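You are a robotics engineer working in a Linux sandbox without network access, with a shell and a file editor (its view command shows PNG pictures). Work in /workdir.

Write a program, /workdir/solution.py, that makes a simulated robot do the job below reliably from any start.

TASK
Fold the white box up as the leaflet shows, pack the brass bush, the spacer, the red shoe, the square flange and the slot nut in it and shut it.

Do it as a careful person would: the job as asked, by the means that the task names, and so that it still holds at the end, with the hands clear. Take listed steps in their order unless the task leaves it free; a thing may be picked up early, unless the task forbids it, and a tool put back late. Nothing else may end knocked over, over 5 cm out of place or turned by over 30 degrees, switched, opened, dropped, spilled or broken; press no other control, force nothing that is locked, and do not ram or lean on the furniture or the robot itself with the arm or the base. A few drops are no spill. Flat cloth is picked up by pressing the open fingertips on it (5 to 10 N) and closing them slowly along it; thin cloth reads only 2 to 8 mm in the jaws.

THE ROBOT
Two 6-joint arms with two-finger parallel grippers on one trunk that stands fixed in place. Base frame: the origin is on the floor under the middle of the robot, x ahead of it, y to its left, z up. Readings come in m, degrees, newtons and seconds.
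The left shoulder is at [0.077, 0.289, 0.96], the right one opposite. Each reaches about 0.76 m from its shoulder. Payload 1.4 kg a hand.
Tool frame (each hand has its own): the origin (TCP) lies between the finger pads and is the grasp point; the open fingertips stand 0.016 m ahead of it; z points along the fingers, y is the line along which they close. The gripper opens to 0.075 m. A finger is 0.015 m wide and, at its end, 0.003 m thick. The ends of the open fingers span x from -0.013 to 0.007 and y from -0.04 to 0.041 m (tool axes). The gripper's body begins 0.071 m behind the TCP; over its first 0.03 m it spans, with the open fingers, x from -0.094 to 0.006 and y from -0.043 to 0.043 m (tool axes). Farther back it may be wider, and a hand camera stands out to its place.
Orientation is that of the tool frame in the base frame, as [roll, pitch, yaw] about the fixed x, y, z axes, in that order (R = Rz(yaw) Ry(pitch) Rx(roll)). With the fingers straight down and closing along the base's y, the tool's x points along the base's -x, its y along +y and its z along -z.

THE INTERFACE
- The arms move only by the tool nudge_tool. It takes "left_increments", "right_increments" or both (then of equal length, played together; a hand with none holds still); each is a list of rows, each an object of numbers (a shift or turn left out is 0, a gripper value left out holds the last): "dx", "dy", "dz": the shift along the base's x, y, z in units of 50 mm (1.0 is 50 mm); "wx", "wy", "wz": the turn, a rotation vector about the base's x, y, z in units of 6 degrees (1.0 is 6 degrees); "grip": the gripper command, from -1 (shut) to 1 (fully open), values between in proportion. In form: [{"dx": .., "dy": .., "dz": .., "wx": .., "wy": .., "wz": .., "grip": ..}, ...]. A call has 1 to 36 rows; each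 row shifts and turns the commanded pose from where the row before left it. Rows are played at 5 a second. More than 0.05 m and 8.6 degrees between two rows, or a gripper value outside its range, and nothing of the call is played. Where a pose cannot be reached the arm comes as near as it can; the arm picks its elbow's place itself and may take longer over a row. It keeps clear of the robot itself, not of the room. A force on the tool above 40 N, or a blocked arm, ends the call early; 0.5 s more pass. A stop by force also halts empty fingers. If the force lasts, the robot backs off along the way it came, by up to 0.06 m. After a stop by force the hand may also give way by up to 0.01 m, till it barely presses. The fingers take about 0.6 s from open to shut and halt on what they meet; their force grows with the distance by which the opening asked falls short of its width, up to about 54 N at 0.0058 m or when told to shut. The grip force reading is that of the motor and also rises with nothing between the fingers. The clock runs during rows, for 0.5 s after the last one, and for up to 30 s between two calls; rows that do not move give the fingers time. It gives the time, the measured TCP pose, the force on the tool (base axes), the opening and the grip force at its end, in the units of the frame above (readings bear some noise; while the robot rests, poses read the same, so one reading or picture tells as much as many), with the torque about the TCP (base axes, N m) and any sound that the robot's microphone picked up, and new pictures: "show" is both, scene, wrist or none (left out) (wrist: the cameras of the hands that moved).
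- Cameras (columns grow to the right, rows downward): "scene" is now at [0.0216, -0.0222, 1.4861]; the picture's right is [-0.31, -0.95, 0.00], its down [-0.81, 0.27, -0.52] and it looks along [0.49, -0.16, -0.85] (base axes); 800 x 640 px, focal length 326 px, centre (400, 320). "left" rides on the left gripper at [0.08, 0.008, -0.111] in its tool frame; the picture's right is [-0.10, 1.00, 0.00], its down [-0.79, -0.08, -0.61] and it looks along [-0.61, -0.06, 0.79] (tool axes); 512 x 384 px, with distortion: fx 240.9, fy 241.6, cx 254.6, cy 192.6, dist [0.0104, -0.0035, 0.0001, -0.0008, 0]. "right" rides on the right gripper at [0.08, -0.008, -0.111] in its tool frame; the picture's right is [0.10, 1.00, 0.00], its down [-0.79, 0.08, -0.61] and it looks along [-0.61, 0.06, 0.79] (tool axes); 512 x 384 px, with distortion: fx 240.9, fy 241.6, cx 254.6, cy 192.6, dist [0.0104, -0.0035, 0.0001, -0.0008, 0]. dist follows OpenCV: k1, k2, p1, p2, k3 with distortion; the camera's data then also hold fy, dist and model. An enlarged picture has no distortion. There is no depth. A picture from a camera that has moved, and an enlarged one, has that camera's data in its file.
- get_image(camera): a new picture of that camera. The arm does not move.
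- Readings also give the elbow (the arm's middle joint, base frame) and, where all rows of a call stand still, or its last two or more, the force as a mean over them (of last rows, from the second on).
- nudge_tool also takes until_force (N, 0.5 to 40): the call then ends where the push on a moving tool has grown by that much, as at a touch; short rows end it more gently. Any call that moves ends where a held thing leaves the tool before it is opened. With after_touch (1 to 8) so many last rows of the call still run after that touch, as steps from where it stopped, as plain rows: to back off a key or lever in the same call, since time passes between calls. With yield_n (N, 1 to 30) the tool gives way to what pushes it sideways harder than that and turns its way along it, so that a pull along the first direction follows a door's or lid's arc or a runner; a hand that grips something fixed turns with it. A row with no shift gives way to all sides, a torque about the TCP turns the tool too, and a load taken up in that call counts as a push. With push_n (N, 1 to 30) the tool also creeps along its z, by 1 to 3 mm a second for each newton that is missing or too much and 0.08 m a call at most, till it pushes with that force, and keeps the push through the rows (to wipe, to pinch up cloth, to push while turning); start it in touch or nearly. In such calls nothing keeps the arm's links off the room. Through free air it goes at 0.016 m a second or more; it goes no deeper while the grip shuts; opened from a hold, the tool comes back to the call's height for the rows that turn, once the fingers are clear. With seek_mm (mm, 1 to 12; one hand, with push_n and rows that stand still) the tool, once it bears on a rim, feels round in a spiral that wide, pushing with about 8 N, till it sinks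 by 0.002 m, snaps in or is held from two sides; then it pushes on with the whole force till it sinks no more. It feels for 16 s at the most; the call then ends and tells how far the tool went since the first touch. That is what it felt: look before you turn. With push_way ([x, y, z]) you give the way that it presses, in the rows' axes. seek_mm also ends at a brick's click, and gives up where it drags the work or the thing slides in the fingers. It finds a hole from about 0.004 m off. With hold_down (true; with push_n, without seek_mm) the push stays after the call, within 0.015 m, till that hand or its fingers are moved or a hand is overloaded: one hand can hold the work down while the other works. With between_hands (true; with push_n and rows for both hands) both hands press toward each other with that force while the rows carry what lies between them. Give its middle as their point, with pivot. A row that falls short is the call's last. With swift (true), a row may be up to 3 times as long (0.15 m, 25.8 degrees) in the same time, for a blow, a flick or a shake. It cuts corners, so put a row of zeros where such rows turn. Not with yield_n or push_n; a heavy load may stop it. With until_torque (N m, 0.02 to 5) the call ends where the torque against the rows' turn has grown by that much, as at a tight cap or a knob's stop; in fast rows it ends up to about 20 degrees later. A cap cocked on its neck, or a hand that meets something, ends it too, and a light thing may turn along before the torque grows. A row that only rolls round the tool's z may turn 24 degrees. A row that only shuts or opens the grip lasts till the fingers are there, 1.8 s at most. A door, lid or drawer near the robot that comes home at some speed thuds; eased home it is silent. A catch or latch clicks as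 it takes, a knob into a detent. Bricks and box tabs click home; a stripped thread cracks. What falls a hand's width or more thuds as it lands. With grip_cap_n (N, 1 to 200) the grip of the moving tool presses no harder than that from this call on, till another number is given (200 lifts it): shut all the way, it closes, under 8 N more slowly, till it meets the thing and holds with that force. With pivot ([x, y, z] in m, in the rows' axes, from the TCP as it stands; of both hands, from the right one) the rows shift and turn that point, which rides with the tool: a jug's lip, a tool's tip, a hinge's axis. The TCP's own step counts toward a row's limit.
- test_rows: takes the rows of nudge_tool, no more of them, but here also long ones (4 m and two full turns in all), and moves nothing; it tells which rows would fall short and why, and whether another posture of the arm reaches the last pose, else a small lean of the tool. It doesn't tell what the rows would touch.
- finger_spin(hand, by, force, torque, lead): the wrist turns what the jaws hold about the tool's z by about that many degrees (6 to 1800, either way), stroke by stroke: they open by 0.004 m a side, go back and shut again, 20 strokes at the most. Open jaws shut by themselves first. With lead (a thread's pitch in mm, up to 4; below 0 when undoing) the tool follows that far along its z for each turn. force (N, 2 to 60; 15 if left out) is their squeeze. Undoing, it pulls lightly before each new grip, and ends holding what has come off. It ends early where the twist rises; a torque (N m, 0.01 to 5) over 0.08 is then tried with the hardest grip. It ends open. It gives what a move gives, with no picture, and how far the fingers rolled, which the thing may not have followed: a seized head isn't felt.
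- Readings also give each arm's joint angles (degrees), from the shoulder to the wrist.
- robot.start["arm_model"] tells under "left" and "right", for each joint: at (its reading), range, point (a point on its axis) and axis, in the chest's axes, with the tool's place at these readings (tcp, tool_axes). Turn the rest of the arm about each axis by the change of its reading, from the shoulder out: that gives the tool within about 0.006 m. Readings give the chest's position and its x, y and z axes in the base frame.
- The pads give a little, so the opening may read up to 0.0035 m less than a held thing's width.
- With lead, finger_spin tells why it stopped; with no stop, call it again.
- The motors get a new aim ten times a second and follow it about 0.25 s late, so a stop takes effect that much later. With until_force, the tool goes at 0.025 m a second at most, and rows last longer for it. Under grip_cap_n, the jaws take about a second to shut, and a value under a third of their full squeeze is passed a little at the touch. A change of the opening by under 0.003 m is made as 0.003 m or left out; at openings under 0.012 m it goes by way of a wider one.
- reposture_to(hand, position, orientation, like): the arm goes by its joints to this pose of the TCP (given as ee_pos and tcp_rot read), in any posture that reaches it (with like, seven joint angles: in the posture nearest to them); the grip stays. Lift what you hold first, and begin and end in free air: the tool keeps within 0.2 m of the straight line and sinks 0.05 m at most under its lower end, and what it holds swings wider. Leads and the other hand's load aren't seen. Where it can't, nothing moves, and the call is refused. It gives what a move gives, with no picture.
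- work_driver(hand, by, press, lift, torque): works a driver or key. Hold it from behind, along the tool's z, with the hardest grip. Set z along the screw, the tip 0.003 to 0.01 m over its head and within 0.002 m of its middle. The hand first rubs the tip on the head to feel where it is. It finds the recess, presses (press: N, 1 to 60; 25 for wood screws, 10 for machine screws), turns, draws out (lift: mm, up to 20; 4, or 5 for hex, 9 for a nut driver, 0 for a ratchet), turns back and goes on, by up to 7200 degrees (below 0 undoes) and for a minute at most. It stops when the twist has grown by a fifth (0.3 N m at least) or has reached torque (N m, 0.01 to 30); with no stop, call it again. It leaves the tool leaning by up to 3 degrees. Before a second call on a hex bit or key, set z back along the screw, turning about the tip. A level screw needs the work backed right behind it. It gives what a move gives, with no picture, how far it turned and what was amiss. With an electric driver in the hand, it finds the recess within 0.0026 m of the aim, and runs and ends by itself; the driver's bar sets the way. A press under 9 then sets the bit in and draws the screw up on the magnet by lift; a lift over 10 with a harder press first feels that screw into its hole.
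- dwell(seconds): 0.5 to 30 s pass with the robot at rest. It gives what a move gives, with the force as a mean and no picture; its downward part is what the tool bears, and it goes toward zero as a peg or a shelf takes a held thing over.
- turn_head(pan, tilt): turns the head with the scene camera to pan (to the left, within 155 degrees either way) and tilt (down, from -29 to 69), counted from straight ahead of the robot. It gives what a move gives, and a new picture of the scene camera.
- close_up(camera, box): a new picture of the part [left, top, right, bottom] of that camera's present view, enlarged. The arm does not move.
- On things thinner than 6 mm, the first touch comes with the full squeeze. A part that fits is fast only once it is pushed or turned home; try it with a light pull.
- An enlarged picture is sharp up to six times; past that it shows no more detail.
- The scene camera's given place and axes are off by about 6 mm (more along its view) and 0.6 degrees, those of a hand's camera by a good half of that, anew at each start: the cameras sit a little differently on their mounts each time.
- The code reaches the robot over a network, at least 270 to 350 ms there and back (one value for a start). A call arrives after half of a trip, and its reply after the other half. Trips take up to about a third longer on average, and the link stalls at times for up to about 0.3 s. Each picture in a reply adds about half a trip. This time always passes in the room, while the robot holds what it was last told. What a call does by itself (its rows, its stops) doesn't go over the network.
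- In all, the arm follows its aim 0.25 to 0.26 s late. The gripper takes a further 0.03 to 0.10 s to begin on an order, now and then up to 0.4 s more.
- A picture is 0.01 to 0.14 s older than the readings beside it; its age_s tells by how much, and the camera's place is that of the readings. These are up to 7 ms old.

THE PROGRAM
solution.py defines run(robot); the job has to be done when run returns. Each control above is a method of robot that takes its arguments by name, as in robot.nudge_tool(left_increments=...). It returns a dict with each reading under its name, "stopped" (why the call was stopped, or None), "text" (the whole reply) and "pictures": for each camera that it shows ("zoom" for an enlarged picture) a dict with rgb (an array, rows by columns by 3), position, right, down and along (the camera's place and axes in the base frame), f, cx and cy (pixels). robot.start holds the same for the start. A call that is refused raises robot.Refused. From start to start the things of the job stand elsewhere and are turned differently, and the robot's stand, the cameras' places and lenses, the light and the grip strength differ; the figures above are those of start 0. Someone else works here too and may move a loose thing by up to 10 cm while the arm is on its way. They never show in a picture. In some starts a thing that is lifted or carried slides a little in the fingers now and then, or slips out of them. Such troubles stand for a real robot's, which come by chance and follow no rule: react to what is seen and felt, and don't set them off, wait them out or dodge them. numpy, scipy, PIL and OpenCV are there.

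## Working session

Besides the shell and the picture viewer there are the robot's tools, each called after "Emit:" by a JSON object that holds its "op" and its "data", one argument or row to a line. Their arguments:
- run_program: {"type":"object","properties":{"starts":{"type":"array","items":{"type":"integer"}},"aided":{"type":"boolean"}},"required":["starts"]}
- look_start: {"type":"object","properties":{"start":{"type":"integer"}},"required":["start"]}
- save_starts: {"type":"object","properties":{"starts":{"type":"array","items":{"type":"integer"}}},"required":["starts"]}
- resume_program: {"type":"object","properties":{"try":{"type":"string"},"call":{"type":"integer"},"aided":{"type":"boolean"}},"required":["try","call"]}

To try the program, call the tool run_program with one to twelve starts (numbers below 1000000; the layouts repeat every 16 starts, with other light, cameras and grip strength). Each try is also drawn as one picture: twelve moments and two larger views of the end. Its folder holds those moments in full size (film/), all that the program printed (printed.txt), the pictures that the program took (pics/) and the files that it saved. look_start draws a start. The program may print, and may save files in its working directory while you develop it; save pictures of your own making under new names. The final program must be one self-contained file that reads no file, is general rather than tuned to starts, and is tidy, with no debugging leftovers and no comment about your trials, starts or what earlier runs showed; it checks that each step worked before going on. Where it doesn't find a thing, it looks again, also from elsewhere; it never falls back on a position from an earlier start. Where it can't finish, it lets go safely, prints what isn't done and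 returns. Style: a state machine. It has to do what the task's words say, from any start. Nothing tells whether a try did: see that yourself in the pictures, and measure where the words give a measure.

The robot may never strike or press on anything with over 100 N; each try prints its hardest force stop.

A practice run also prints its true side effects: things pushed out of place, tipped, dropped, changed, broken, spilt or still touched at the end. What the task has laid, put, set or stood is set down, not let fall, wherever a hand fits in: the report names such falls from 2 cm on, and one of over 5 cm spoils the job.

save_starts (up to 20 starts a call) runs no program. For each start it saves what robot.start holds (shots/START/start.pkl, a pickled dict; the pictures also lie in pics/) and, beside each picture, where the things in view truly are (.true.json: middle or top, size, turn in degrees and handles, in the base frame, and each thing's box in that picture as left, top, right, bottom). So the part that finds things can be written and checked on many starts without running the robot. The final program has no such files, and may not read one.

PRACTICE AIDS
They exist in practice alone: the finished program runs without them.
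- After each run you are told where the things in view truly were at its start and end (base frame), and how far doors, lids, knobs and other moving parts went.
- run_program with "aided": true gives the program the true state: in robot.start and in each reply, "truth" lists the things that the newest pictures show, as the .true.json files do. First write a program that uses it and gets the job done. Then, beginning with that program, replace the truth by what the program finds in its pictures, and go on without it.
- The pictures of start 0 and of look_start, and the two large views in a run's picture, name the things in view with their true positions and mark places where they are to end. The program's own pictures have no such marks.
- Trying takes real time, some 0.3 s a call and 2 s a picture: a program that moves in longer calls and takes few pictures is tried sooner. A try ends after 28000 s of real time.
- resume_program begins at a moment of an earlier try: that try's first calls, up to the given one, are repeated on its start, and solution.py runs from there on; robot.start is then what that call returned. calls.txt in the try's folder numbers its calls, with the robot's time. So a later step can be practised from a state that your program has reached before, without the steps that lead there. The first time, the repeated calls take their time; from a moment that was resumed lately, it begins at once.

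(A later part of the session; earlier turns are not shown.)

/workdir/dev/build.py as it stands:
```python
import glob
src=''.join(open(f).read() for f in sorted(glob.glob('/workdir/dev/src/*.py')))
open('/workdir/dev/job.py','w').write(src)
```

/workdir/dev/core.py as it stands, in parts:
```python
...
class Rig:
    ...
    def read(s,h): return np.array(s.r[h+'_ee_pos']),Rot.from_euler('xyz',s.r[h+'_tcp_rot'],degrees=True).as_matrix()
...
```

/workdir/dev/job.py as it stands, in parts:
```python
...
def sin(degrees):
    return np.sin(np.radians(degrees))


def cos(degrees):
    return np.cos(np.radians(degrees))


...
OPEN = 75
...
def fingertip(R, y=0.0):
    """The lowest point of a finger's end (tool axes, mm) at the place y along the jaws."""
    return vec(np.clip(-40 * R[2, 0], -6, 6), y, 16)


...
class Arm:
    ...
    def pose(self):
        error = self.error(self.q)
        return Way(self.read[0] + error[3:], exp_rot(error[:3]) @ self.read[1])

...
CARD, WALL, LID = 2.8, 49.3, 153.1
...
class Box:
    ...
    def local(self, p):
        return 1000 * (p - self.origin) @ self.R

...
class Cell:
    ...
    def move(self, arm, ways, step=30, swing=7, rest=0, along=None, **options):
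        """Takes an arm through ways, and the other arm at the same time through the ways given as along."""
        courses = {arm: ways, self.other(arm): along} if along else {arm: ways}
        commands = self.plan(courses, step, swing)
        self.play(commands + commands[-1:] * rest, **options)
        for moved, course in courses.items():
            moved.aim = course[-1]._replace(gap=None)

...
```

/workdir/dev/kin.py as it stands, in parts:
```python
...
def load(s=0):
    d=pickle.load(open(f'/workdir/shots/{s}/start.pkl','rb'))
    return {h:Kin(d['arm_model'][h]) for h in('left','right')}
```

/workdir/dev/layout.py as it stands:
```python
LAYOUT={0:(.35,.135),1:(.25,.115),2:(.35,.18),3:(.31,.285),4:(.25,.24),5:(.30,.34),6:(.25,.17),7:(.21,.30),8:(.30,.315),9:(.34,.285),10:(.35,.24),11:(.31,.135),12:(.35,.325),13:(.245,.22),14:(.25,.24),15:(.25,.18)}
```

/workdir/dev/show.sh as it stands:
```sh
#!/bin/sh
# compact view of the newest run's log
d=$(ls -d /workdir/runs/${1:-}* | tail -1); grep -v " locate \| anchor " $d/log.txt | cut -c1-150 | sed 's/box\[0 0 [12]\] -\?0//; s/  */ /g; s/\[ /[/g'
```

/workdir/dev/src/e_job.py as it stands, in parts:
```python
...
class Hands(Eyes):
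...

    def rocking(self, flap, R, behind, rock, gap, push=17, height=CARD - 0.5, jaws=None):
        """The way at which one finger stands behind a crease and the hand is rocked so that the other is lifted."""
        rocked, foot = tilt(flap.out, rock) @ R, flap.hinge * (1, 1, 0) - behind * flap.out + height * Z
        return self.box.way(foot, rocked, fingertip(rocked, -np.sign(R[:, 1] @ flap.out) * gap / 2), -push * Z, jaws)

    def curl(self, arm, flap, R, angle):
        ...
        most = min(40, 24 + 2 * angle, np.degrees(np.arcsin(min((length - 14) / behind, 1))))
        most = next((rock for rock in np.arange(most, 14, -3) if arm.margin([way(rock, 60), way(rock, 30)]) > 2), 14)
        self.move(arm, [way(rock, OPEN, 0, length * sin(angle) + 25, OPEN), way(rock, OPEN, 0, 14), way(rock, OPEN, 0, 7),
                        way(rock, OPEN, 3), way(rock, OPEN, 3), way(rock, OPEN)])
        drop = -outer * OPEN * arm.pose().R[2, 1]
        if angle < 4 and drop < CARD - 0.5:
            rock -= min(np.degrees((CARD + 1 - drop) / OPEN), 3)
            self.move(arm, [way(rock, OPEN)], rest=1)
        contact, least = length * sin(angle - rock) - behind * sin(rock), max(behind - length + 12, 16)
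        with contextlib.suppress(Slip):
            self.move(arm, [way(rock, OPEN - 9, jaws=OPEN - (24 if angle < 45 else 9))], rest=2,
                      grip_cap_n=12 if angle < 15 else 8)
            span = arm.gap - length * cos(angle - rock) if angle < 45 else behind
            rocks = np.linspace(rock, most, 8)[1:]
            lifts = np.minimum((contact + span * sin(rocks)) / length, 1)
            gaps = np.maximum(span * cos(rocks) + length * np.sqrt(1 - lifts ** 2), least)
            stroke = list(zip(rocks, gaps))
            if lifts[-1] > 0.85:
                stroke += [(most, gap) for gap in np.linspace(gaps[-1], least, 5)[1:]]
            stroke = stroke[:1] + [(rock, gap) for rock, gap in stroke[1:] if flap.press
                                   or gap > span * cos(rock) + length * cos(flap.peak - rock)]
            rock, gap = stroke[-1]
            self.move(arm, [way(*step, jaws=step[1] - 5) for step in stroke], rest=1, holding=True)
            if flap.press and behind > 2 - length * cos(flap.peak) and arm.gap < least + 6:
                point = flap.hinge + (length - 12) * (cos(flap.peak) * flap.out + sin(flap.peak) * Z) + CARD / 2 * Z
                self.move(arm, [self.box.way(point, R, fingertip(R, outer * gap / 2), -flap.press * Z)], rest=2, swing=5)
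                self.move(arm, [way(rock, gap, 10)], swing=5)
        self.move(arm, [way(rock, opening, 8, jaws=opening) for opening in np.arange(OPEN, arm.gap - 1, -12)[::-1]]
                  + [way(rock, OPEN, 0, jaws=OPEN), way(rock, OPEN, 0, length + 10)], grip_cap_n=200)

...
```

Emit:
{"op": "run_program", "data": {
  "starts": [0,7],
  "aided": true
}}

```text
start 0: the program ran to its end; ended at 1257 s after 585 calls; force stops 0; side effects: ts tools was pushed out of place; sample box is still touched; picture: runs/083_start0/film.png
truly, at the start (base frame, m): white box middle [0.467, -0.279, 0.741], turned 169.0 degrees; brass bush middle [0.462, -0.057, 0.75], turned -96.0 degrees; white box inside top [0.466, -0.281, 0.743], turned 169.0 degrees; spacer middle [0.469, 0.146, 0.748], turned -168.0 degrees; red shoe middle [0.529, -0.047, 0.749], turned -159.0 degrees; square flange middle [0.462, 0.038, 0.748], turned -134.0 degrees; slot nut middle [0.66, 0.035, 0.75], turned -171.0 degrees; white box right side middle [0.357, -0.258, 0.741], turned to -0.0 degrees (shut 90.0, open 0.0); white box right front ear middle [0.378, -0.153, 0.741], turned to -0.0 degrees (shut 90.0, open 0.0); white box right back ear middle [0.338, -0.362, 0.741], turned to 0.0 degrees (shut 90.0, open 0.0); black collet nut middle [0.439, 0.259, 0.752], turned 0.0 degrees; white box front wall middle [0.486, -0.175, 0.741], turned to -0.0 degrees (shut 90.0, open 0.0); white box wall top middle [0.492, -0.147, 0.741], turned to -0.0 degrees (shut 90.0, open 0.0); white box back wall middle [0.447, -0.384, 0.741], turned to -0.0 degrees (shut 90.0, open 0.0); white box inner wall middle [0.497, -0.12, 0.741], turned to -0.0 degrees (shut 90.0, open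 0.0); spring collet middle [0.559, 0.204, 0.762], turned 0.0 degrees
truly, at the end (base frame, m): white box middle [0.434, -0.118, 0.741], turned -180.0 degrees; brass bush middle [0.671, 0.123, 0.75], turned -55.0 degrees; white box inside top [0.434, -0.119, 0.743], turned -180.0 degrees; spacer middle [0.469, 0.146, 0.748], turned -168.0 degrees; red shoe middle [0.616, 0.122, 0.749], turned -91.0 degrees; square flange middle [0.388, 0.122, 0.748], turned -180.0 degrees; slot nut middle [0.555, 0.121, 0.75], turned -161.0 degrees; white box back wall middle [0.434, -0.224, 0.742], turned to 0.3 degrees (shut 90.0, open 0.0); white box left back ear middle [0.537, -0.218, 0.766], turned to -37.3 degrees (shut 90.0, open 0.0); white box left side middle [0.521, -0.118, 0.766], turned to 89.2 degrees (shut 90.0, open 0.0); white box right back ear middle [0.328, -0.217, 0.765], turned to -38.8 degrees (shut 90.0, open 0.0); white box right side middle [0.346, -0.118, 0.766], turned to 86.2 degrees (shut 90.0, open 0.0); white box right front ear middle [0.374, -0.035, 0.768], turned to 81.6 degrees (shut 90.0, open 0.0); white box left front ear middle [0.492, -0.034, 0.766], turned to 80.2 degrees (shut 90.0, open 0.0); white box wall top middle [0.434, 0.017, 0.742], turned to 0.5 degrees (shut 90.0, open 0.0); white box front wall middle [0.434, -0.011, 0.741], turned to -0.0 degrees (shut 90.0, open 0.0)
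truly, parts that move: white box right side turns from 90 (shut) to 0 (open) degrees: -0 at the start, -0 to 161.4 on the way, 86.2 at the end; white box right front ear turns from 90 (shut) to 0 (open) degrees: -0 at the start, -78.8 to 153.6 on the way, 81.6 at the end; white box right back ear turns from 90 (shut) to 0 (open) degrees: 0 at the start, -78.8 to 0.4 on the way, -38.8 at the end; white box front wall turns from 90 (shut) to 0 (open) degrees: -0 at the start, -0.1 to 1 on the way, -0 at the end; white box wall top turns from 90 (shut) to 0 (open) degrees: -0 at the start, -0.3 to 0.9 on the way, 0.5 at the end; white box back wall turns from 90 (shut) to 0 (open) degrees: -0 at the start, -0.1 to 0.3 on the way, 0.3 at the end; white box inner wall turns from 90 (shut) to 0 (open) degrees: -0 at the start, -0 to 0.4 on the way, 0.4 at the end; white box right lid wing turns from 90 (shut) to 0 (open) degrees: 0 at the start, 0 to 0.2 on the way, 0.1 at the end
SETBACK crease_inner the top does not stay bent
SETBACK crease_inner the top does not stay bent
SETBACK crease_inner the top does not stay bent
SETBACK crease_inner the top does not stay bent
SETBACK crease_inner the top does not stay bent

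start 7: the program ran to its end; ended at 1234 s after 583 calls; force stops 0; side effects: sample box is still touched; picture: runs/083_start7/film.png
truly, at the start (base frame, m): white box middle [0.342, -0.155, 0.741], turned -166.0 degrees; brass bush middle [0.438, 0.231, 0.75], turned -85.0 degrees; white box inside top [0.343, -0.157, 0.743], turned -166.0 degrees; spacer middle [0.276, 0.083, 0.748], turned -139.0 degrees; red shoe middle [0.55, 0.161, 0.749], turned -103.0 degrees; square flange middle [0.328, 0.235, 0.748], turned -97.0 degrees; slot nut middle [0.357, 0.159, 0.75], turned -176.0 degrees; white box right front ear middle [0.209, -0.077, 0.741], turned to -0.0 degrees (shut 90.0, open 0.0); white box front wall middle [0.317, -0.052, 0.741], turned to -0.0 degrees (shut 90.0, open 0.0); white box wall top middle [0.311, -0.025, 0.741], turned to -0.0 degrees (shut 90.0, open 0.0); white box inner wall middle [0.304, 0.002, 0.741], turned to 0.0 degrees (shut 90.0, open 0.0); spring collet middle [0.409, 0.404, 0.762], turned 0.0 degrees; white box right side middle [0.234, -0.181, 0.741], turned to 0.0 degrees (shut 90.0, open 0.0); twist drill middle [0.509, 0.404, 0.802], turned 0.0 degrees; white box left front ear middle [0.425, -0.025, 0.741], turned to -0.0 degrees (shut 90.0, open 0.0); spring collet middle [0.409, 0.459, 0.762], turned 0.0 degrees
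truly, at the end (base frame, m): white box middle [0.372, -0.133, 0.741], turned 179.0 degrees; brass bush middle [0.438, 0.231, 0.75], turned -85.0 degrees; white box inside top [0.372, -0.135, 0.743], turned 179.0 degrees; spacer middle [0.417, 0.135, 0.748], turned -95.0 degrees; red shoe middle [0.55, 0.161, 0.749], turned -103.0 degrees; square flange middle [0.328, 0.235, 0.748], turned -97.0 degrees; slot nut middle [0.357, 0.159, 0.75], turned -176.0 degrees; white box front wall middle [0.374, -0.027, 0.742], turned to 0.4 degrees (shut 90.0, open 0.0); white box wall top middle [0.374, 0.001, 0.742], turned to -0.1 degrees (shut 90.0, open 0.0); white box inner wall middle [0.375, 0.028, 0.742], turned to -0.0 degrees (shut 90.0, open 0.0); white box left front ear middle [0.478, -0.034, 0.766], turned to -37.4 degrees (shut 90.0, open 0.0); white box right front ear middle [0.263, -0.024, 0.742], turned to 0.7 degrees (shut 90.0, open 0.0); white box left side middle [0.459, -0.135, 0.766], turned to 88.5 degrees (shut 90.0, open 0.0); white box right side middle [0.261, -0.131, 0.742], turned to 0.1 degrees (shut 90.0, open 0.0); white box right back ear middle [0.259, -0.237, 0.742], turned to 0.2 degrees (shut 90.0, open 0.0); white box back wall middle [0.37, -0.24, 0.742], turned to 0.1 degrees (shut 90.0, open 0.0)
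truly, parts that move: white box right front ear turns from 90 (shut) to 0 (open) degrees: -0 at the start, -0 to 1.4 on the way, 0.7 at the end; white box front wall turns from 90 (shut) to 0 (open) degrees: -0 at the start, -0 to 1 on the way, 0.4 at the end; white box wall top turns from 90 (shut) to 0 (open) degrees: -0 at the start, -0.1 to -0 on the way, -0.1 at the end; white box inner wall turns from 90 (shut) to 0 (open) degrees: 0 at the start, 0 to 0 on the way, -0 at the end; white box right side turns from 90 (shut) to 0 (open) degrees: 0 at the start, 0 to 0.1 on the way, 0.1 at the end; white box left front ear turns from 90 (shut) to 0 (open) degrees: -0 at the start, -77.4 to 0.1 on the way, -37.4 at the end; white box right lid wing turns from 90 (shut) to 0 (open) degrees: 0 at the start, 0 to 0.2 on the way, 0.1 at the end; white box lid flap turns from 90 (shut) to 0 (open) degrees: 0 at the start, 0 to 0.3 on the way, 0.2 at the end
SETBACK fold_sides the far does not stay bent
SETBACK fold_sides the near does not stay bent
SETBACK fold_sides the near does not stay bent
SETBACK fold_sides the near does not stay bent
SETBACK fold_sides the near does not stay bent
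```

```bash
cd /workdir; dev/show.sh 083_start0 | head -190
```

```text
== survey 0 0.0
6 hand r [-1.2 2. 0.8] [1. 3.2 -2.7] 0.98
8 hand r [-0.8 0.3 -0.5] [-0.1 -0.9 0.3] 0.98
10 hand r [0.1 -0. -0. ] [-3.1 -4.6 -0.6] 0.98
13 hand l [-0.1 -1.7 1.4] [-1.8 -7.6 -3.8] 0.99
15 hand l [0.1 -0.1 0. ] [-1.6 -0.8 1.1] 0.98
17 hand l [0. 0.2 -0.1] [1.2 1.2 -0.9] 0.97
== inspect 18 46.3
== make_room 20 46.3
route square flange ('left', 21, 0, 46, 0) 0.1
23 transfer:976 l [-38 289 33] [-95 326 33] g68.0/0 F [0 0 -1] ft2 
25 transfer:976 l [-41 291 4] [-98 328 5] g68.0/0 F [0 0 1] ft3 
26 transfer:977 l [-50 298 3] [-88 322 3] g45.2/54 F [0 0 2] ft2 
27 transfer:981 l [-50 296 63] [-88 321 63] g45.2/53 F [-1 0 7] ft6 
29 set_down:989 l [-155 358 1] [-164 402 2] g45.2/54 F [-1 -1 4] ft2 
30 set_down:991 l [-153 353 2] [-164 407 2] g55.2/0 F [-1 0 3] ft2 
== inspect 31 70.0
== make_room 34 73.7
route slot nut ('left', 47, 0, 9, 20) 6.4
37 transfer:976 l [138 319 29] [121 368 29] g52.2/0 F [2 1 -2] ft4 
39 transfer:976 l [139 320 6] [121 369 6] g52.2/0 F [1 0 -1] ft3 
40 transfer:977 l [134 331 3] [124 359 3] g29.0/54 F [-1 0 2] ft1 
41 transfer:981 l [125 334 61] [115 361 61] g29.0/54 F [-1 0 3] ft2 
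43 set_down:989 l [14 397 1] [-1 422 2] g29.0/54 F [3 1 -2] ft1 
44 set_down:991 l [19 393 3] [-1 426 3] g39.0/0 F [2 1 -1] ft2 
== inspect 45 103.1
== make_room 48 107.4
route red shoe ('left', 28, 90, -69, 0) 3.4
51 transfer:976 l [-15 222 37] [47 262 38] g74.0 F [0 -1 -1] ft2 
53 transfer:976 l [-16 222 5] [47 262 6] g74.0 F [0 0 0] ft3 
54 transfer:977 l [-6 228 5] [37 255 5] g51.0/54 F [0 0 0] ft3 
55 transfer:981 l [-5 229 67] [38 257 67] g51.0/54 F [0 0 0] ft6 
57 set_down:989 l [71 396 6] [61 446 6] g51.0/54 F [1 0 -2] ft2 
58 set_down:991 l [75 391 6] [63 451 6] g61.0/0 F [1 0 -3] ft4 
== inspect 59 135.4
== make_room 62 140.0
route brass bush ('left', 41, 0, -42, 0) 3.3
65 transfer:976 l [-35 244 33] [-66 192 34] g61.0/0 F [3 -2 -4] ft2 
67 transfer:976 l [-65 192 5] [-34 245 5] g61.0/0 F [2 -1 -3] ft2 
68 transfer:977 l [-55 206 5] [-42 229 5] g26.6/54 F [1 -1 -2] ft2 
69 transfer:981 l [-56 212 62] [-42 235 62] g26.5/54 F [-2 1 5] ft3 
71 set_down:989 l [124 418 8] [119 444 8] g26.5/54 F [3 0 -4] ft6 
72 set_down:991 l [125 413 9] [119 449 9] g36.5/0 F [3 0 -4] ft2 
== inspect 73 168.3
== place_blank 76 173.1
78 drag:797 r [-1 -102 1] g0.0 F [0 0 -10] ft14 
79 drag:798 r [-79 53 1] g0.0 F [-2 4 -8] ft7 box[-69 132 2] -2 
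80 drag:799 r [-77 51 1] g0.0 F [2 -2 -10] ft7 box[-69 131 1] -1 
== inspect 81 187.7
== place_blank 84 190.8
87 hold:765 l [-4 63 2] g0.0 F [1 -1 -5] ft7 
89 drag:797 r [1 -240 0] g0.0 F [0 0 -10] ft11 
90 drag:798 r [82 -229 1] g0.0 F [6 2 -11] ft12 box[16 0 1] 9 
91 drag:799 r [87 -232 1] g0.0 F [-3 0 -12] ft14 box[16 0 1] 9 
== inspect 93 215.2
== place_blank 97 224.3
100 hold:765 l [-1 63 2] g0.0 F [1 -3 -8] ft7 
102 drag:797 r [4 -240 1] g0.0 F [-1 0 -12] ft11 
103 drag:798 r [40 -239 1] g0.0 F [6 0 -13] ft11 box[10 -2 2] 6 
104 drag:799 r [44 -242 1] g0.0 F [-3 0 -13] ft15 box[10 -2 2] 6 
== inspect 106 247.4
== place_blank 110 255.2
112 drag:797 r [5 -102 1] g0.0 F [-1 0 -14] ft13 
113 drag:798 r [-15 -70 1] g0.0 F [-3 5 -11] ft13 box[-20 29 1] 0 
114 drag:799 r [-15 -72 1] g0.0 F [1 -2 -11] ft9 box[-20 29 1] 0 
== inspect 115 269.1
== measure 118 272.6
120 hand r [0.2 -0.1 0.3] [0.3 2.3 -0.8] 1.0
122 hand r [0.1 -0.2 0.2] [2.3 -1.8 0.4] 0.99
124 hand r [-0.7 0.2 0.3] [-0.8 1.1 0.1] 0.99
126 hand r [-0.3 0. 0.4] [1. 2.3 0.3] 0.99
128 hand r [-0.1 -0.4 0.3] [0.9 2.7 -1.8] 0.99
131 hand l [-0.3 -0.2 0.2] [-0.7 -1.3 1.9] 1.0
133 hand l [-0.1 -0.3 0.6] [1.1 1. 0.2] 0.99
135 hand l [0.1 -0.1 0.4] [-0.7 0.8 -0.3] 0.98
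137 hand l [-0.1 0.1 -0. ] [-2.4 -1.3 0.1] 1.0
139 hand l [0.1 -0.2 0.1] [-0.5 -1.3 -1. ] 1.0
141 hand l [0. -0. 0.4] [0. -1.2 1.2] 0.99
143 hand l [-0.1 0.1 0.1] [-0.8 1.3 -0.5] 0.99
== inspect 144 333.8
== fold_sides 146 333.8
149 hold:765 l [1 68 4] g0.0 F [0 -2 -23] ft22 
152 curl:821 r [148 -53 1] [73 -53 4] g75.0 F [3 2 -22] ft18 
153 curl:829 r [136 -52 2] [72 -52 4] g64.1/14 F [3 1 -19] ft17 
154 curl:841 r [74 -52 5] [126 -52 29] g57.4/0 F [4 1 -21] ft23 far=3 
155 curl:846 r [69 -52 58] [137 -52 89] g74.9 F [0 0 0] ft2 
158 curl:821 r [148 -52 1] [73 -52 3] g74.9 F [3 1 -20] ft19 
159 curl:826 r [148 -52 1] [74 -53 4] g74.5 F [3 1 -21] ft20 
160 curl:829 r [136 -51 1] [76 -52 4] g60.2/8 F [2 1 -20] ft16 
161 curl:841 r [80 -52 5] [124 -52 33] g52.2/4 F [-4 -2 -12] ft14 far=40 
162 curl:846 r [71 -53 57] [136 -53 94] g74.6 F [-3 -1 3] ft1 far=17 
165 sweep:861 r [144 -51 3] [70 -50 14] g74.6 F [0 1 -4] ft1 
166 sweep:862 r [62 -52 23] [-12 -52 30] g74.8 F [-4 3 -14] ft13 box[-2 -2 1] -2 fB=-9 far=139 fF=-9 
167 sweep:864 r [62 -52 18] [-13 -52 26] g74.9 F [-11 2 -25] ft23 box[-2 -2 1] -2 fB=-30 far=148 fF=-30 
168 sweep:865 r [105 -51 39] [31 -50 49] g74.6 F [-1 0 0] ft5 box[-2 -2 2] -2 far=82 fB=-20 fF=-20 
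172 sweep:861 r [144 -54 4] [70 -54 15] g74.6 F [0 2 -3] ft1 
173 sweep:862 r [51 -56 22] [-22 -55 33] g74.6 F [-3 3 -11] ft10 box[-5 -3 1] -3 front=1 fB=-27 far=145 fF=-27 
174 sweep:864 r [48 -56 12] [-26 -55 23] g74.8 F [-9 1 -19] ft24 box[-5 -3 1] -3 fB=-77 far=161 fF=-77 
175 sweep:865 r [102 -50 42] [29 -50 52] g74.6 F [0 1 -2] ft5 box[-5 -3 1] -3 far=90 fB=-38 fF=-38 
181 curl:821 r [-146 -54 -5] [-72 -54 3] g74.6 F [-3 2 -21] ft20 
182 curl:829 r [-134 -53 -4] [-71 -54 2] g62.9/14 F [-3 1 -20] ft23 
183 curl:841 r [-75 -54 4] [-126 -54 29] g56.5/7 F [-2 2 -20] ft19 near=40 
184 curl:846 r [-68 -51 59] [-136 -50 91] g74.9 F [-1 1 -3] ft2 near=15 
187 sweep:861 r [-141 -52 6] [-67 -52 16] g74.9 F [5 7 -21] ft1 
188 sweep:862 r [-49 -50 24] [25 -51 34] g74.8 F [8 6 -26] ft26 box[5 0 1] 2 nF=-26 nB=-26 near=147 
189 sweep:864 r [-45 -49 15] [29 -49 26] g75.0 F [10 1 -24] ft27 box[5 0 1] 2 nB=-79 nF=-79 near=161 
190 sweep:865 r [-102 -49 39] [-27 -49 49] g74.9 F [0 0 0] ft3 box[5 0 1] 2 near=87 nB=-40 nF=-40 
== inspect 194 434.9
== fold_front_ears 198 445.7
201 hold:765 r [0 -61 4] g0.0 F [0 2 -23] ft21 
204 fold_ear:908 l [56 58 21] [126 58 21] g70.6/0 F [1 -2 -2] ft7 fF=130 far=84 front=-0 
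205 fold_ear:911 l [65 49 19] [89 49 19] g23.9/1 F [0 -2 -1] ft6 fF=150 far=88 
206 fold_ear:912 l [122 97 17] [52 96 18] g70.3/0 F [0 -1 0] ft5 fF=81 far=84 
208 fold_ear:916 l [43 48 38] [113 49 38] g70.3/0 F [0 -2 -3] ft7 far=90 
212 fold_ear:908 l [-131 60 13] [-62 60 21] g70.3/0 F [2 -7 -11] ft3 nF=135 near=82 
213 fold_ear:911 l [-94 48 17] [-70 49 19] g23.8/1 F [1 -3 -3] ft4 nF=154 near=80 
214 fold_ear:912 l [-125 96 11] [-55 97 18] g69.5/0 F [1 -2 -3] ft4 nF=83 near=78 
216 fold_ear:916 l [-112 48 38] [-42 47 45] g69.5/0 F [1 -3 -5] ft4 near=87 
== inspect 218 497.8
== crease_inner 222 508.8
225 hold:765 r [1 -59 5] g0.0 F [0 1 -23] ft17 
228 curl:821 l [-2 197 2] [-1 122 4] g74.5 F [1 2 -20] ft18 
229 curl:826 l [-1 198 1] [-1 124 4] g74.0 F [1 1 -23] ft21 
230 curl:829 l [-2 195 1] [-2 127 4] g68.8/8 F [1 0 -22] ft22 
231 curl:841 l [-5 127 5] [-4 181 30] g60.2/0 F [0 1 -15] ft18 
232 curl:846 l [-1 123 61] [-1 191 92] g74.6 F [-1 -2 4] ft2 top=1 
235 curl:821 l [-2 199 2] [-2 124 4] g74.6 F [1 2 -19] ft19 
236 curl:826 l [-3 200 0] [-3 125 3] g74.3 F [1 1 -21] ft22 
237 curl:829 l [-4 199 0] [-4 128 2] g70.6/9 F [0 1 -20] ft24 
238 curl:841 l [-6 128 6] [-5 183 33] g61.6/0 F [0 0 -13] ft16 
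239 curl:846 l [0 123 64] [0 190 97] g74.8 F [-1 -2 3] ft6 
242 sweep:861 l [-1 193 8] [0 118 18] g74.8 F [2 -2 -8] ft1 
243 sweep:862 l [-1 88 28] [-1 15 42] g74.8 F [1 -2 -5] ft4 
244 sweep:864 l [-2 88 25] [-2 14 39] g74.8 F [1 -2 -5] ft1 
245 sweep:865 l [-2 160 40] [-1 86 50] g74.8 F [0 -1 0] ft4 
249 curl:821 l [0 198 1] [0 123 3] g74.6 F [0 3 -17] ft20 
250 curl:826 l [-2 200 0] [-2 125 2] g74.5 F [0 2 -19] ft22 
251 curl:829 l [0 196 1] [0 126 3] g70.8/8 F [0 1 -20] ft21 
252 curl:841 l [-3 125 5] [-3 181 33] g62.2/0 F [0 1 -16] ft18 
253 curl:846 l [2 121 64] [2 189 97] g75.0 F [-1 -1 1] ft3 
256 curl:821 l [-4 200 2] [-3 125 4] g74.9 F [1 2 -19] ft18 
257 curl:826 l [-2 201 1] [-3 127 4] g74.5 F [1 1 -24] ft21 
258 curl:829 l [-2 198 1] [-3 127 4] g70.9/8 F [1 0 -24] ft21 
259 curl:841 l [-6 128 6] [-5 183 34] g62.2/0 F [1 0 -15] ft17 
260 curl:846 l [-1 124 66] [-1 191 99] g75.0 F [-1 -2 2] ft6 
263 sweep:861 l [-1 192 8] [-1 118 18] g75.0 F [2 -3 -9] ft2 
264 sweep:862 l [-3 87 26] [-3 14 40] g75.0 F [1 -1 -3] ft5 
265 sweep:864 l [-3 85 25] [-3 11 39] g75.0 F [1 -2 -5] ft2 
266 sweep:865 l [-2 160 42] [-1 85 52] g75.0 F [1 -1 -3] ft4 
270 curl:821 l [-5 199 2] [-5 124 4] g74.9 F [1 2 -19] ft20 
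271 curl:826 l [-4 201 1] [-4 127 4] g74.6 F [1 1 -22] ft21 
272 curl:829 l [-3 198 1] [-3 127 4] g71.0/8 F [1 0 -24] ft21 
273 curl:841 l [-7 127 5] [-5 183 33] g62.4/0 F [1 1 -16] ft16 
274 curl:846 l [1 122 65] [1 188 98] g74.6 F [0 -1 -1] ft2 
277 curl:821 l [-4 198 2] [-4 124 4] g74.5 F [1 2 -20] ft19 
278 curl:826 l [-4 200 0] [-5 126 3] g74.2 F [1 1 -22] ft23 
279 curl:829 l [-3 197 1] [-3 128 4] g68.6/8 F [1 0 -23] ft22 
280 curl:841 l [-6 129 5] [-5 182 33] g60.0/0 F [1 0 -16] ft17 
281 curl:846 l [0 124 66] [0 191 99] g75.0 F [-1 -2 2] ft6 
284 sweep:861 l [0 192 8] [0 117 18] g75.0 F [2 -2 -9] ft1 
285 sweep:862 l [-4 87 28] [-4 14 42] g75.0 F [1 -2 -5] ft4 
286 sweep:864 l [-5 87 26] [-5 14 40] g75.0 F [1 -2 -5] ft5 
287 sweep:865 l [0 159 42] [1 85 52] g75.0 F [1 -1 -3] ft4 
SETBACK the top does not stay bent
== recover 288 643.7
289 let_go:1005 l [1 160 97] [2 86 108] g75.0 F [0 -1 -2] ft1 
291 let_go:1005 r [7 -61 4] [-7 -61 5] g14.0/0 F [1 3 -5] ft2 
== inspect 292 650.2
== crease_inner 296 660.1
299 hold:765 r [2 -60 5] g0.0 F [0 1 -23] ft20 
302 curl:821 l [-2 198 2] [-2 123 4] g75.0 F [1 2 -20] ft17 nF=82 
303 curl:826 l [-2 199 0] [-2 124 3] g74.6 F [1 1 -23] ft22 
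304 curl:829 l [-2 193 2] [-2 126 4] g67.4/6 F [1 1 -23] ft22 
305 curl:841 l [-5 129 5] [-4 183 32] g60.1/0 F [0 -1 -13] ft18 
306 curl:846 l [1 121 65] [1 188 98] g74.5 F [0 -1 -1] ft4 
309 curl:821 l [-3 199 2] [-4 124 4] g74.5 F [1 2 -20] ft17 
310 curl:826 l [-3 200 1] [-3 127 5] g74.0 F [1 1 -23] ft21 
311 curl:829 l [-3 197 1] [-3 129 4] g68.6/7 F [1 0 -23] ft21 
312 curl:841 l [-6 128 6] [-5 182 33] g60.0/0 F [1 0 -15] ft15 
313 curl:846 l [1 124 64] [1 191 97] g74.5 F [-1 -2 4] ft2 
316 sweep:861 l [0 193 9] [1 119 19] g74.5 F [2 -3 -10] ft2 
317 sweep:862 l [-4 88 28] [-4 15 42] g74.5 F [1 -2 -4] ft2 
318 sweep:864 l [-4 87 25] [-4 14 39] g74.5 F [1 -2 -5] ft3 
319 sweep:865 l [-1 159 40] [-1 85 50] g74.5 F [0 -1 -1] ft4 
323 curl:821 l [-3 200 1] [-3 126 3] g74.4 F [1 2 -19] ft19 
324 curl:826 l [-4 201 1] [-4 127 4] g73.9/0 F [1 1 -23] ft21 
325 curl:829 l [-3 198 1] [-3 130 4] g68.2/7 F [1 0 -22] ft21 
326 curl:841 l [-7 129 6] [-6 182 33] g59.4/0 F [1 0 -16] ft18 
327 curl:846 l [3 122 65] [3 189 98] g74.8 F [-1 -1 0] ft5 
330 curl:821 l [-3 200 3] [-3 125 4] g74.8 F [1 2 -21] ft17 
```

View /workdir/runs/083_start0/film.png

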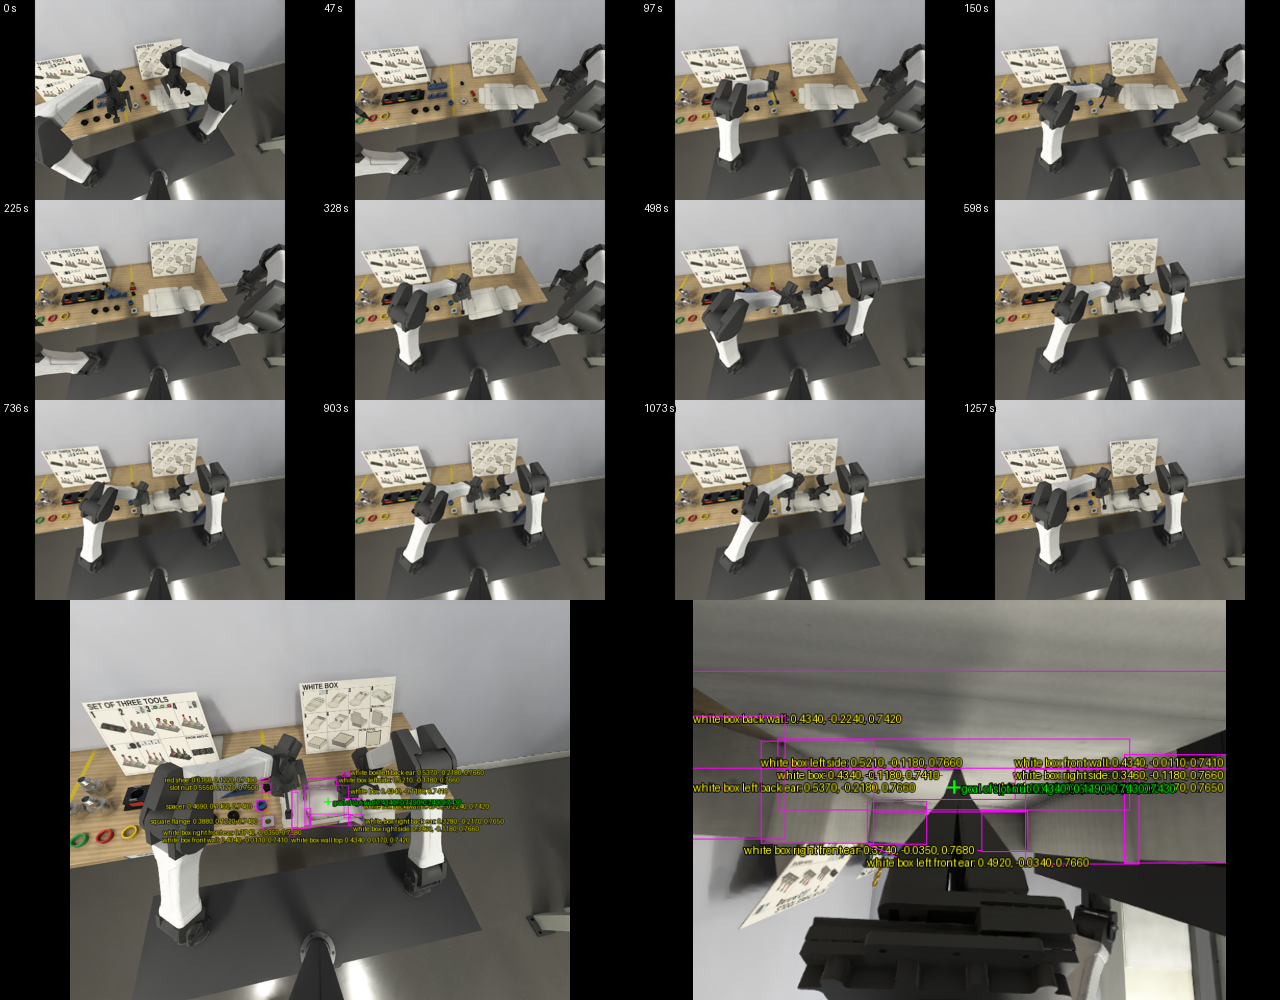

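```bash
cd /workdir; dev/show.sh 083_start7 | sed -n '8,30p;48,125p'; dev/show.sh 076 | head -24
```

```text
19 hand l [0.2 -0.3 0.2] [-1. -0. -1.8] 0.49
== inspect 20 52.5
== make_room 22 52.5
route spacer ('left', 21, 0, -45, 0) 0.1
25 transfer:976 l [-35 233 33] [20 266 33] g64.0/0 F [0 -1 -3] ft2 
27 transfer:976 l [-34 232 5] [20 265 5] g64.0/0 F [0 -1 -3] ft2 
28 transfer:977 l [-25 238 5] [10 259 5] g40.4/55 F [0 0 0] ft4 
29 transfer:981 l [-26 240 65] [9 261 65] g40.4/55 F [-1 2 7] ft3 
31 set_down:989 l [134 245 4] [144 284 4] g40.4/55 F [1 0 -1] ft2 
32 set_down:991 l [134 239 5] [146 288 5] g50.4/0 F [1 0 -3] ft3 
== inspect 33 74.7
== place_blank 36 78.4
38 drag:797 r [5 -100 -2] g0.0 F [0 0 -5] ft5 
39 drag:798 r [72 -56 -2] g0.0 F [3 2 -5] ft7 box[42 28 1] 2 
40 drag:799 r [75 -59 -2] g0.0 F [-4 -2 -8] ft11 box[41 28 1] 2 
== inspect 41 91.3
== place_blank 44 94.8
47 hold:765 l [-2 61 3] g0.0 F [1 -4 -10] ft12 
49 drag:797 r [4 -239 -2] g0.0 F [0 0 -9] ft7 box[0 -2 1] -0 
50 drag:798 r [-102 -221 -1] g0.0 F [0 0 0] ft2 box[-6 -2 1] -5 
51 drag:799 r [-81 -228 -3] g0.0 F [3 -1 -2] ft2 box[-6 -2 1] -5 
== inspect 53 118.9
== place_blank 57 127.4
94 hold:765 l [-2 63 3] g0.0 F [1 -5 -10] ft13 
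96 drag:797 r [4 -239 -2] g0.0 F [0 0 -7] ft6 
97 drag:798 r [-67 -230 -2] g0.0 F [0 0 0] ft2 box[-2 -2 1] -2 
98 drag:799 r [-46 -234 -3] g0.0 F [3 -1 -4] ft2 box[0 -2 1] -1 
== inspect 100 230.4
== place_blank 104 238.8
107 hold:765 l [-2 63 3] g0.0 F [1 -5 -10] ft7 
109 drag:797 r [3 -238 -3] g0.0 F [0 0 -6] ft6 
110 drag:798 r [-62 -231 -2] g0.0 F [0 0 2] ft3 box[-3 -3 1] -2 
111 drag:799 r [-38 -235 -2] g0.0 F [2 0 -4] ft3 box[-1 -3 1] -1 
== inspect 113 261.8
== place_blank 117 270.2
120 hold:765 l [-4 62 3] g0.0 F [1 -4 -9] ft11 
122 drag:797 r [3 -238 -3] g0.0 F [0 0 -6] ft7 
123 drag:798 r [-57 -232 -2] g0.0 F [0 0 0] ft3 
124 drag:799 r [-38 -235 -3] g0.0 F [3 0 -3] ft3 
== inspect 126 293.3
== place_blank 130 301.6
133 hold:765 l [-3 63 3] g0.0 F [1 -5 -11] ft10 
135 drag:797 r [4 -239 -3] g0.0 F [0 0 -6] ft5 
136 drag:798 r [-56 -233 -2] g0.0 F [0 0 0] ft3 box[-3 -2 1] -3 
137 drag:799 r [-36 -235 -2] g0.0 F [3 0 -5] ft2 box[-1 -3 1] -2 
== inspect 139 324.9
== place_blank 143 333.3
146 hold:765 l [-3 62 2] g0.0 F [1 -4 -9] ft11 
148 drag:797 r [6 -240 -3] g0.0 F [-1 0 -6] ft6 
149 drag:798 r [-46 -233 -1] g0.0 F [0 0 -2] ft3 
150 drag:799 r [-22 -237 -2] g0.0 F [2 0 -7] ft1 box[2 -1 1] 1 
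== inspect 152 356.6
== place_blank 156 365.0
158 drag:797 r [5 -98 -2] g0.0 F [0 0 -8] ft5 
159 drag:798 r [-4 -62 -2] g0.0 F [-1 3 -6] ft4 box[-8 21 1] 0 
160 drag:799 r [-3 -70 -2] g0.0 F [0 -3 -7] ft5 box[-6 16 1] 0 
== inspect 161 377.8
== measure 164 380.8
166 hand r [0.6 -0. -1.1] [-2.9 -2.2 -0.9] 1.0
168 hand r [0.3 -0.7 -0.7] [-0.3 -0.6 -0.6] 0.99
170 hand r [-0.4 -0.2 -0.6] [-1.9 2.1 1. ] 0.99
172 hand r [-0. -0.1 -0.7] [0.1 2.4 2.7] 0.99
174 hand r [0.2 -0.3 -0.3] [-1.7 2.2 -3.4] 0.98
177 hand l [-0.1 -0.3 -0.8] [3. 0.1 0.5] 0.99
179 hand l [-0.1 -0.1 -0.3] [1.9 2.4 -2. ] 0.99
181 hand l [-0. 0.1 -0.4] [0.8 -0. -0.1] 0.94
183 hand l [-0.2 0.1 -0.8] [-1. -2.9 0.7] 0.98
185 hand l [0.1 0.1 -0.6] [1.9 -1.4 -0.5] 1.0
187 hand l [0. 0.1 -0.1] [0.9 0.2 0.1] 1.0
189 hand l [-0.3 0.2 -0.5] [0.9 0.5 -1.2] 0.99
== inspect 190 439.5
== fold_sides 192 439.5
195 hold:765 l [-3 66 3] g0.0 F [1 0 -20] ft26 
198 curl:821 r [148 -51 -1] [73 -52 1] g75.0 F [3 0 -17] ft15 
199 curl:826 r [148 -52 -2] [73 -53 1] g74.8 F [3 0 -17] ft18 
200 curl:829 r [139 -51 -2] [76 -52 1] g63.2/5 F [2 0 -17] ft16 
201 curl:841 r [81 -52 3] [131 -51 27] g55.6/0 F [-4 -2 -10] ft11 
202 curl:846 r [71 -51 60] [139 -50 91] g74.8 F [0 1 -1] ft2 
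205 curl:821 r [149 -53 -1] [74 -53 1] g74.8 F [2 1 -18] ft14 
206 curl:826 r [148 -52 -2] [74 -54 1] g74.2 F [2 1 -18] ft18 
207 curl:829 r [137 -53 -2] [77 -54 1] g60.0/6 F [2 1 -18] ft16 
208 curl:841 r [82 -52 3] [129 -51 27] g53.0/0 F [-4 -2 -8] ft9 
209 curl:846 r [72 -52 59] [140 -52 90] g74.4 F [-1 0 1] ft2 
212 sweep:861 r [143 -51 6] [69 -50 16] g74.4 F [0 1 -4] ft1 
213 sweep:862 r [36 -53 13] [-36 -52 27] g74.4 F [0 0 -1] ft3 
214 sweep:864 r [14 -64 1] [-57 -61 21] g74.4 F [-3 0 -8] ft7 
215 sweep:865 r [102 -50 42] [28 -50 52] g74.4 F [0 1 -3] ft4 
219 curl:821 r [148 -52 -1] [73 -52 0] g74.6 F [2 0 -17] ft15 
220 curl:826 r [148 -52 -2] [74 -54 1] g74.0 F [2 1 -18] ft17 
221 curl:829 r [137 -52 -2] [77 -54 1] g60.0/6 F [2 1 -17] ft17 
222 curl:841 r [83 -52 3] [132 -51 28] g54.8/0 F [-5 -2 -8] ft10 
223 curl:846 r [72 -52 59] [141 -52 89] g75.0 F [-1 0 1] ft3 
226 curl:821 r [148 -53 -1] [73 -54 1] g75.0 F [3 1 -17] ft14 
227 curl:826 r [147 -53 -2] [73 -54 1] g74.4 F [3 1 -17] ft18 
228 curl:829 r [137 -54 -2] [76 -55 1] g61.2/4 F [2 1 -18] ft17 
229 curl:841 r [80 -53 2] [130 -53 27] g56.0/0 F [-4 -1 -9] ft14 
230 curl:846 r [72 -51 58] [141 -51 88] g75.0 F [-2 0 3] ft2 
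233 sweep:861 r [143 -51 5] [69 -51 16] g75.0 F [0 1 -4] ft3 
234 sweep:862 r [38 -54 13] [-35 -53 27] g75.0 F [0 0 -2] ft3 
235 sweep:864 r [15 -65 1] [-57 -62 22] g75.0 F [-4 1 -9] ft6 
236 sweep:865 r [103 -50 42] [29 -49 52] g75.0 F [0 1 -4] ft4 
== crease_inner 238 603.8
241 hold:763 r [0 -56 4] g0.0 F [0 -2 -18] ft20 
244 curl:817 l [-1 194 0] [-1 119 3] g74.8 F [0 3 -18] ft23 
245 curl:822 l [-1 182 1] [-1 120 3] g61.6 F [0 3 -18] ft23 
246 curl:826 l [-5 123 6] [-4 175 33] g58.4 F [1 1 -18] ft24 inner=16 top=21 
247 curl:840 l [0 120 61] [0 186 95] g74.4 F [0 -1 1] ft4 inner=1 top=4 
250 curl:817 l [0 195 0] [0 120 3] g74.4 F [0 3 -18] ft21 
251 curl:822 l [1 183 1] [1 120 3] g63.2 F [0 3 -18] ft23 
252 curl:826 l [-2 124 6] [-2 175 31] g56.8 F [0 1 -17] ft23 inner=17 top=23 
253 curl:840 l [0 121 58] [0 187 91] g74.8 F [0 -2 3] ft2 inner=2 top=5 
256 sweep:855 l [0 192 4] [0 118 14] g74.8 F [1 -1 -3] ft1 
257 sweep:856 l [2 95 29] [2 20 41] g75.2 F [-1 -3 -2] ft3 inner=14 fF=86 front=2 nF=86 top=131 
258 sweep:858 l [3 91 22] [3 17 35] g75.2 F [-1 -3 -4] ft7 fF=90 front=-0 nF=90 top=141 
259 sweep:859 l [-1 157 37] [-1 83 47] g74.8 F [0 0 2] ft5 inner=5 top=75 nF=80 fF=82 
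== inspect 263 659.5
== raise_front 267 669.4
270 hold:763 r [0 -54 3] g0.0 F [0 -4 -15] ft22 
273 raise_front:1123 l [-2 134 31] g2.4 F [3 -1 -5] ft2 top=74 
274 raise_front:1126 l [-5 105 62] g2.4 F [1 -3 3] ft9 box[0 0 4] -0 tilt2 top=80 back=2 front=32 
275 raise_front:1127 l [0 98 86] [0 138 91] g40.0 F [-1 0 3] ft2 back=0 top=75 front=13 
== inspect 277 699.4
== roll_front 281 709.3
284 hold:763 r [0 -55 3] g0.0 F [0 -2 -17] ft19 
287 roll_front:1145 l [-2 85 31] [-1 31 83] g75.2 F [0 -4 3] ft5 box[0 -1 2] -0 top=74 front=78 nF=88 fF=88 near=83 far=85 
```

```bash
cd /workdir; cat runs/083_start0/printed.txt | head; ls runs/083_start0; ls runs/083_start0/film; python3 - <<'E'
import pickle
S=pickle.load(open('runs/083_start0/shots.pkl','rb'))
first={}
for s in S:
    for n,t in s['T'].items():
        if 'now' in t or 'centre' not in t: continue
        c=tuple(t['centre'])
        if n in first and max(abs(a-b) for a,b in zip(c,first[n]))>0.004: print(s['n'],n,first[n],c,t.get('tilt'))
        first[n]=c
print(first)
E
```

```text
SETBACK crease_inner the top does not stay bent
SETBACK crease_inner the top does not stay bent
SETBACK crease_inner the top does not stay bent
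SETBACK crease_inner the top does not stay bent
SETBACK crease_inner the top does not stay bent
calls.txt
film
film.png
log.txt
pics
printed.txt
saves.pkl
shots.pkl
solution.py
00_0s.png
01_47s.png
02_97s.png
03_150s.png
04_225s.png
05_328s.png
06_498s.png
07_598s.png
08_736s.png
09_903s.png
10_1073s.png
11_1257s.png
22 black collet nut (0.439, 0.344, 0.752) (0.439, 0.259, 0.752) 0
22 spring collet (0.559, 0.204, 0.762) (0.559, 0.259, 0.762) 0
33 square flange (0.462, 0.038, 0.748) (0.388, 0.122, 0.748) 0
33 black collet nut (0.439, 0.259, 0.752) (0.439, 0.344, 0.752) 0
33 spring collet (0.559, 0.259, 0.762) (0.559, 0.314, 0.762) 0
36 spring collet (0.559, 0.314, 0.762) (0.559, 0.259, 0.762) 0
47 slot nut (0.66, 0.035, 0.75) (0.555, 0.121, 0.75) 0
47 spring collet (0.559, 0.259, 0.762) (0.559, 0.314, 0.762) 0
50 spring collet (0.559, 0.314, 0.762) (0.559, 0.204, 0.762) 0
61 red shoe (0.529, -0.047, 0.749) (0.616, 0.122, 0.749) 0
61 spring collet (0.559, 0.204, 0.762) (0.559, 0.314, 0.762) 0
64 spring collet (0.559, 0.314, 0.762) (0.559, 0.204, 0.762) 0
75 brass bush (0.462, -0.057, 0.75) (0.671, 0.123, 0.75) 0
75 spring collet (0.559, 0.204, 0.762) (0.559, 0.314, 0.762) 0
83 white box (0.467, -0.279, 0.741) (0.425, -0.139, 0.742) 0
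96 white box (0.425, -0.139, 0.742) (0.441, -0.142, 0.741) 0
96 black collet nut (0.439, 0.344, 0.752) (0.439, 0.259, 0.752) 0
109 white box (0.441, -0.142, 0.741) (0.451, -0.146, 0.742) 0
117 white box (0.451, -0.146, 0.742) (0.43, -0.118, 0.742) 0
145 spring collet (0.559, 0.314, 0.762) (0.559, 0.204, 0.762) 0
178 white box (0.428, -0.12, 0.742) (0.423, -0.123, 0.741) 0
193 white box (0.423, -0.123, 0.741) (0.428, -0.123, 0.741) 0
{'white box': (0.434, -0.118, 0.741), 'brass bush': (0.671, 0.123, 0.75), 'spacer': (0.469, 0.146, 0.748), 'red shoe': (0.616, 0.122, 0.749), 'square flange': (0.388, 0.122, 0.748), 'slot nut': (0.555, 0.121, 0.75), 'black collet nut': (0.439, 0.259, 0.752), 'spring collet': (0.559, 0.204, 0.762), 'yellow marker ring': (0.439, 0.649, 0.747), 'collet stand': (0.559, 0.259, 0.748), 'twist drill': (0.659, 0.204, 0.802), 'edge finder': (0.659, 0.259, 0.801), 'tool stand': (0.659, 0.259, 0.755), 'countersink': (0.659, 0.314, 0.788), 'red marker ring': (0.439, 0.739, 0.747)}
```

```bash
cd /workdir; python3 - <<'E'
import re
p='dev/src/e_job.py'; s=open(p).read()
s=s.replace('''    def rocking(self, flap, R, behind, rock, gap, push=17, height=CARD - 0.5, jaws=None):''','''    def rocking(self, flap, R, behind, rock, gap, push=17, height=CARD - 0.5, jaws=None, brace=0):''')
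s=s.replace('''        return self.box.way(foot, rocked, fingertip(rocked, -np.sign(R[:, 1] @ flap.out) * gap / 2), -push * Z, jaws)''','''        tip = fingertip(rocked, -np.sign(R[:, 1] @ flap.out) * gap / 2)
        return self.box.way(foot, rocked, tip, -push * Z - brace * flap.out, jaws)''')
old=s[s.index("        contact, least = length * sin(angle - rock)"):s.index("            rocks = np.linspace(rock, most, 8)[1:]")]
new='''        hand = arm.pose()
        foot = self.box.local(hand.p + hand.R @ fingertip(self.box.R.T @ hand.R, -outer * arm.gap / 2) / 1000)
        behind, sunk = (flap.hinge - foot) @ flap.out, np.clip(CARD - foot[2], -3, 3)
        way = functools.partial(self.rocking, flap, R, behind, height=CARD - 0.5 - sunk)
        contact, least = length * sin(angle - rock) - behind * sin(rock), max(behind - length + 12, 16)
        touch = behind * cos(rock) + length * cos(angle - rock)
        with contextlib.suppress(Slip):
            self.move(arm, [way(rock, touch, jaws=touch - 4, brace=3)], rest=3, grip_cap_n=200 if angle < 15 else 8)
            span = arm.gap - length * cos(angle - rock) if angle < 45 else behind
'''
s=s.replace(old,new)
s=s.replace('''            self.move(arm, [way(*step, jaws=step[1] - 5) for step in stroke], rest=1, holding=True)''','''            self.move(arm, [way(*step, jaws=step[1] - 9, brace=4) for step in stroke], rest=1, holding=True,
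                      grip_cap_n=12 if angle < 15 else 8)''')
s=s.replace('''[way(rock, OPEN, 0, jaws=OPEN), way(rock, OPEN, 0, length + 10)]''','''[way(rock, OPEN, 0, jaws=OPEN), way(rock, OPEN, 0, height=length + 10)]''')
open(p,'w').write(s)
E
cat > solution.py <<'E'
import sys; sys.path.insert(0,'/workdir/dev')
import harness
def run(robot): harness.run(robot,resume=('083_start7',192),most=1,setbacks=0)
E
```

```text
(no output)
```

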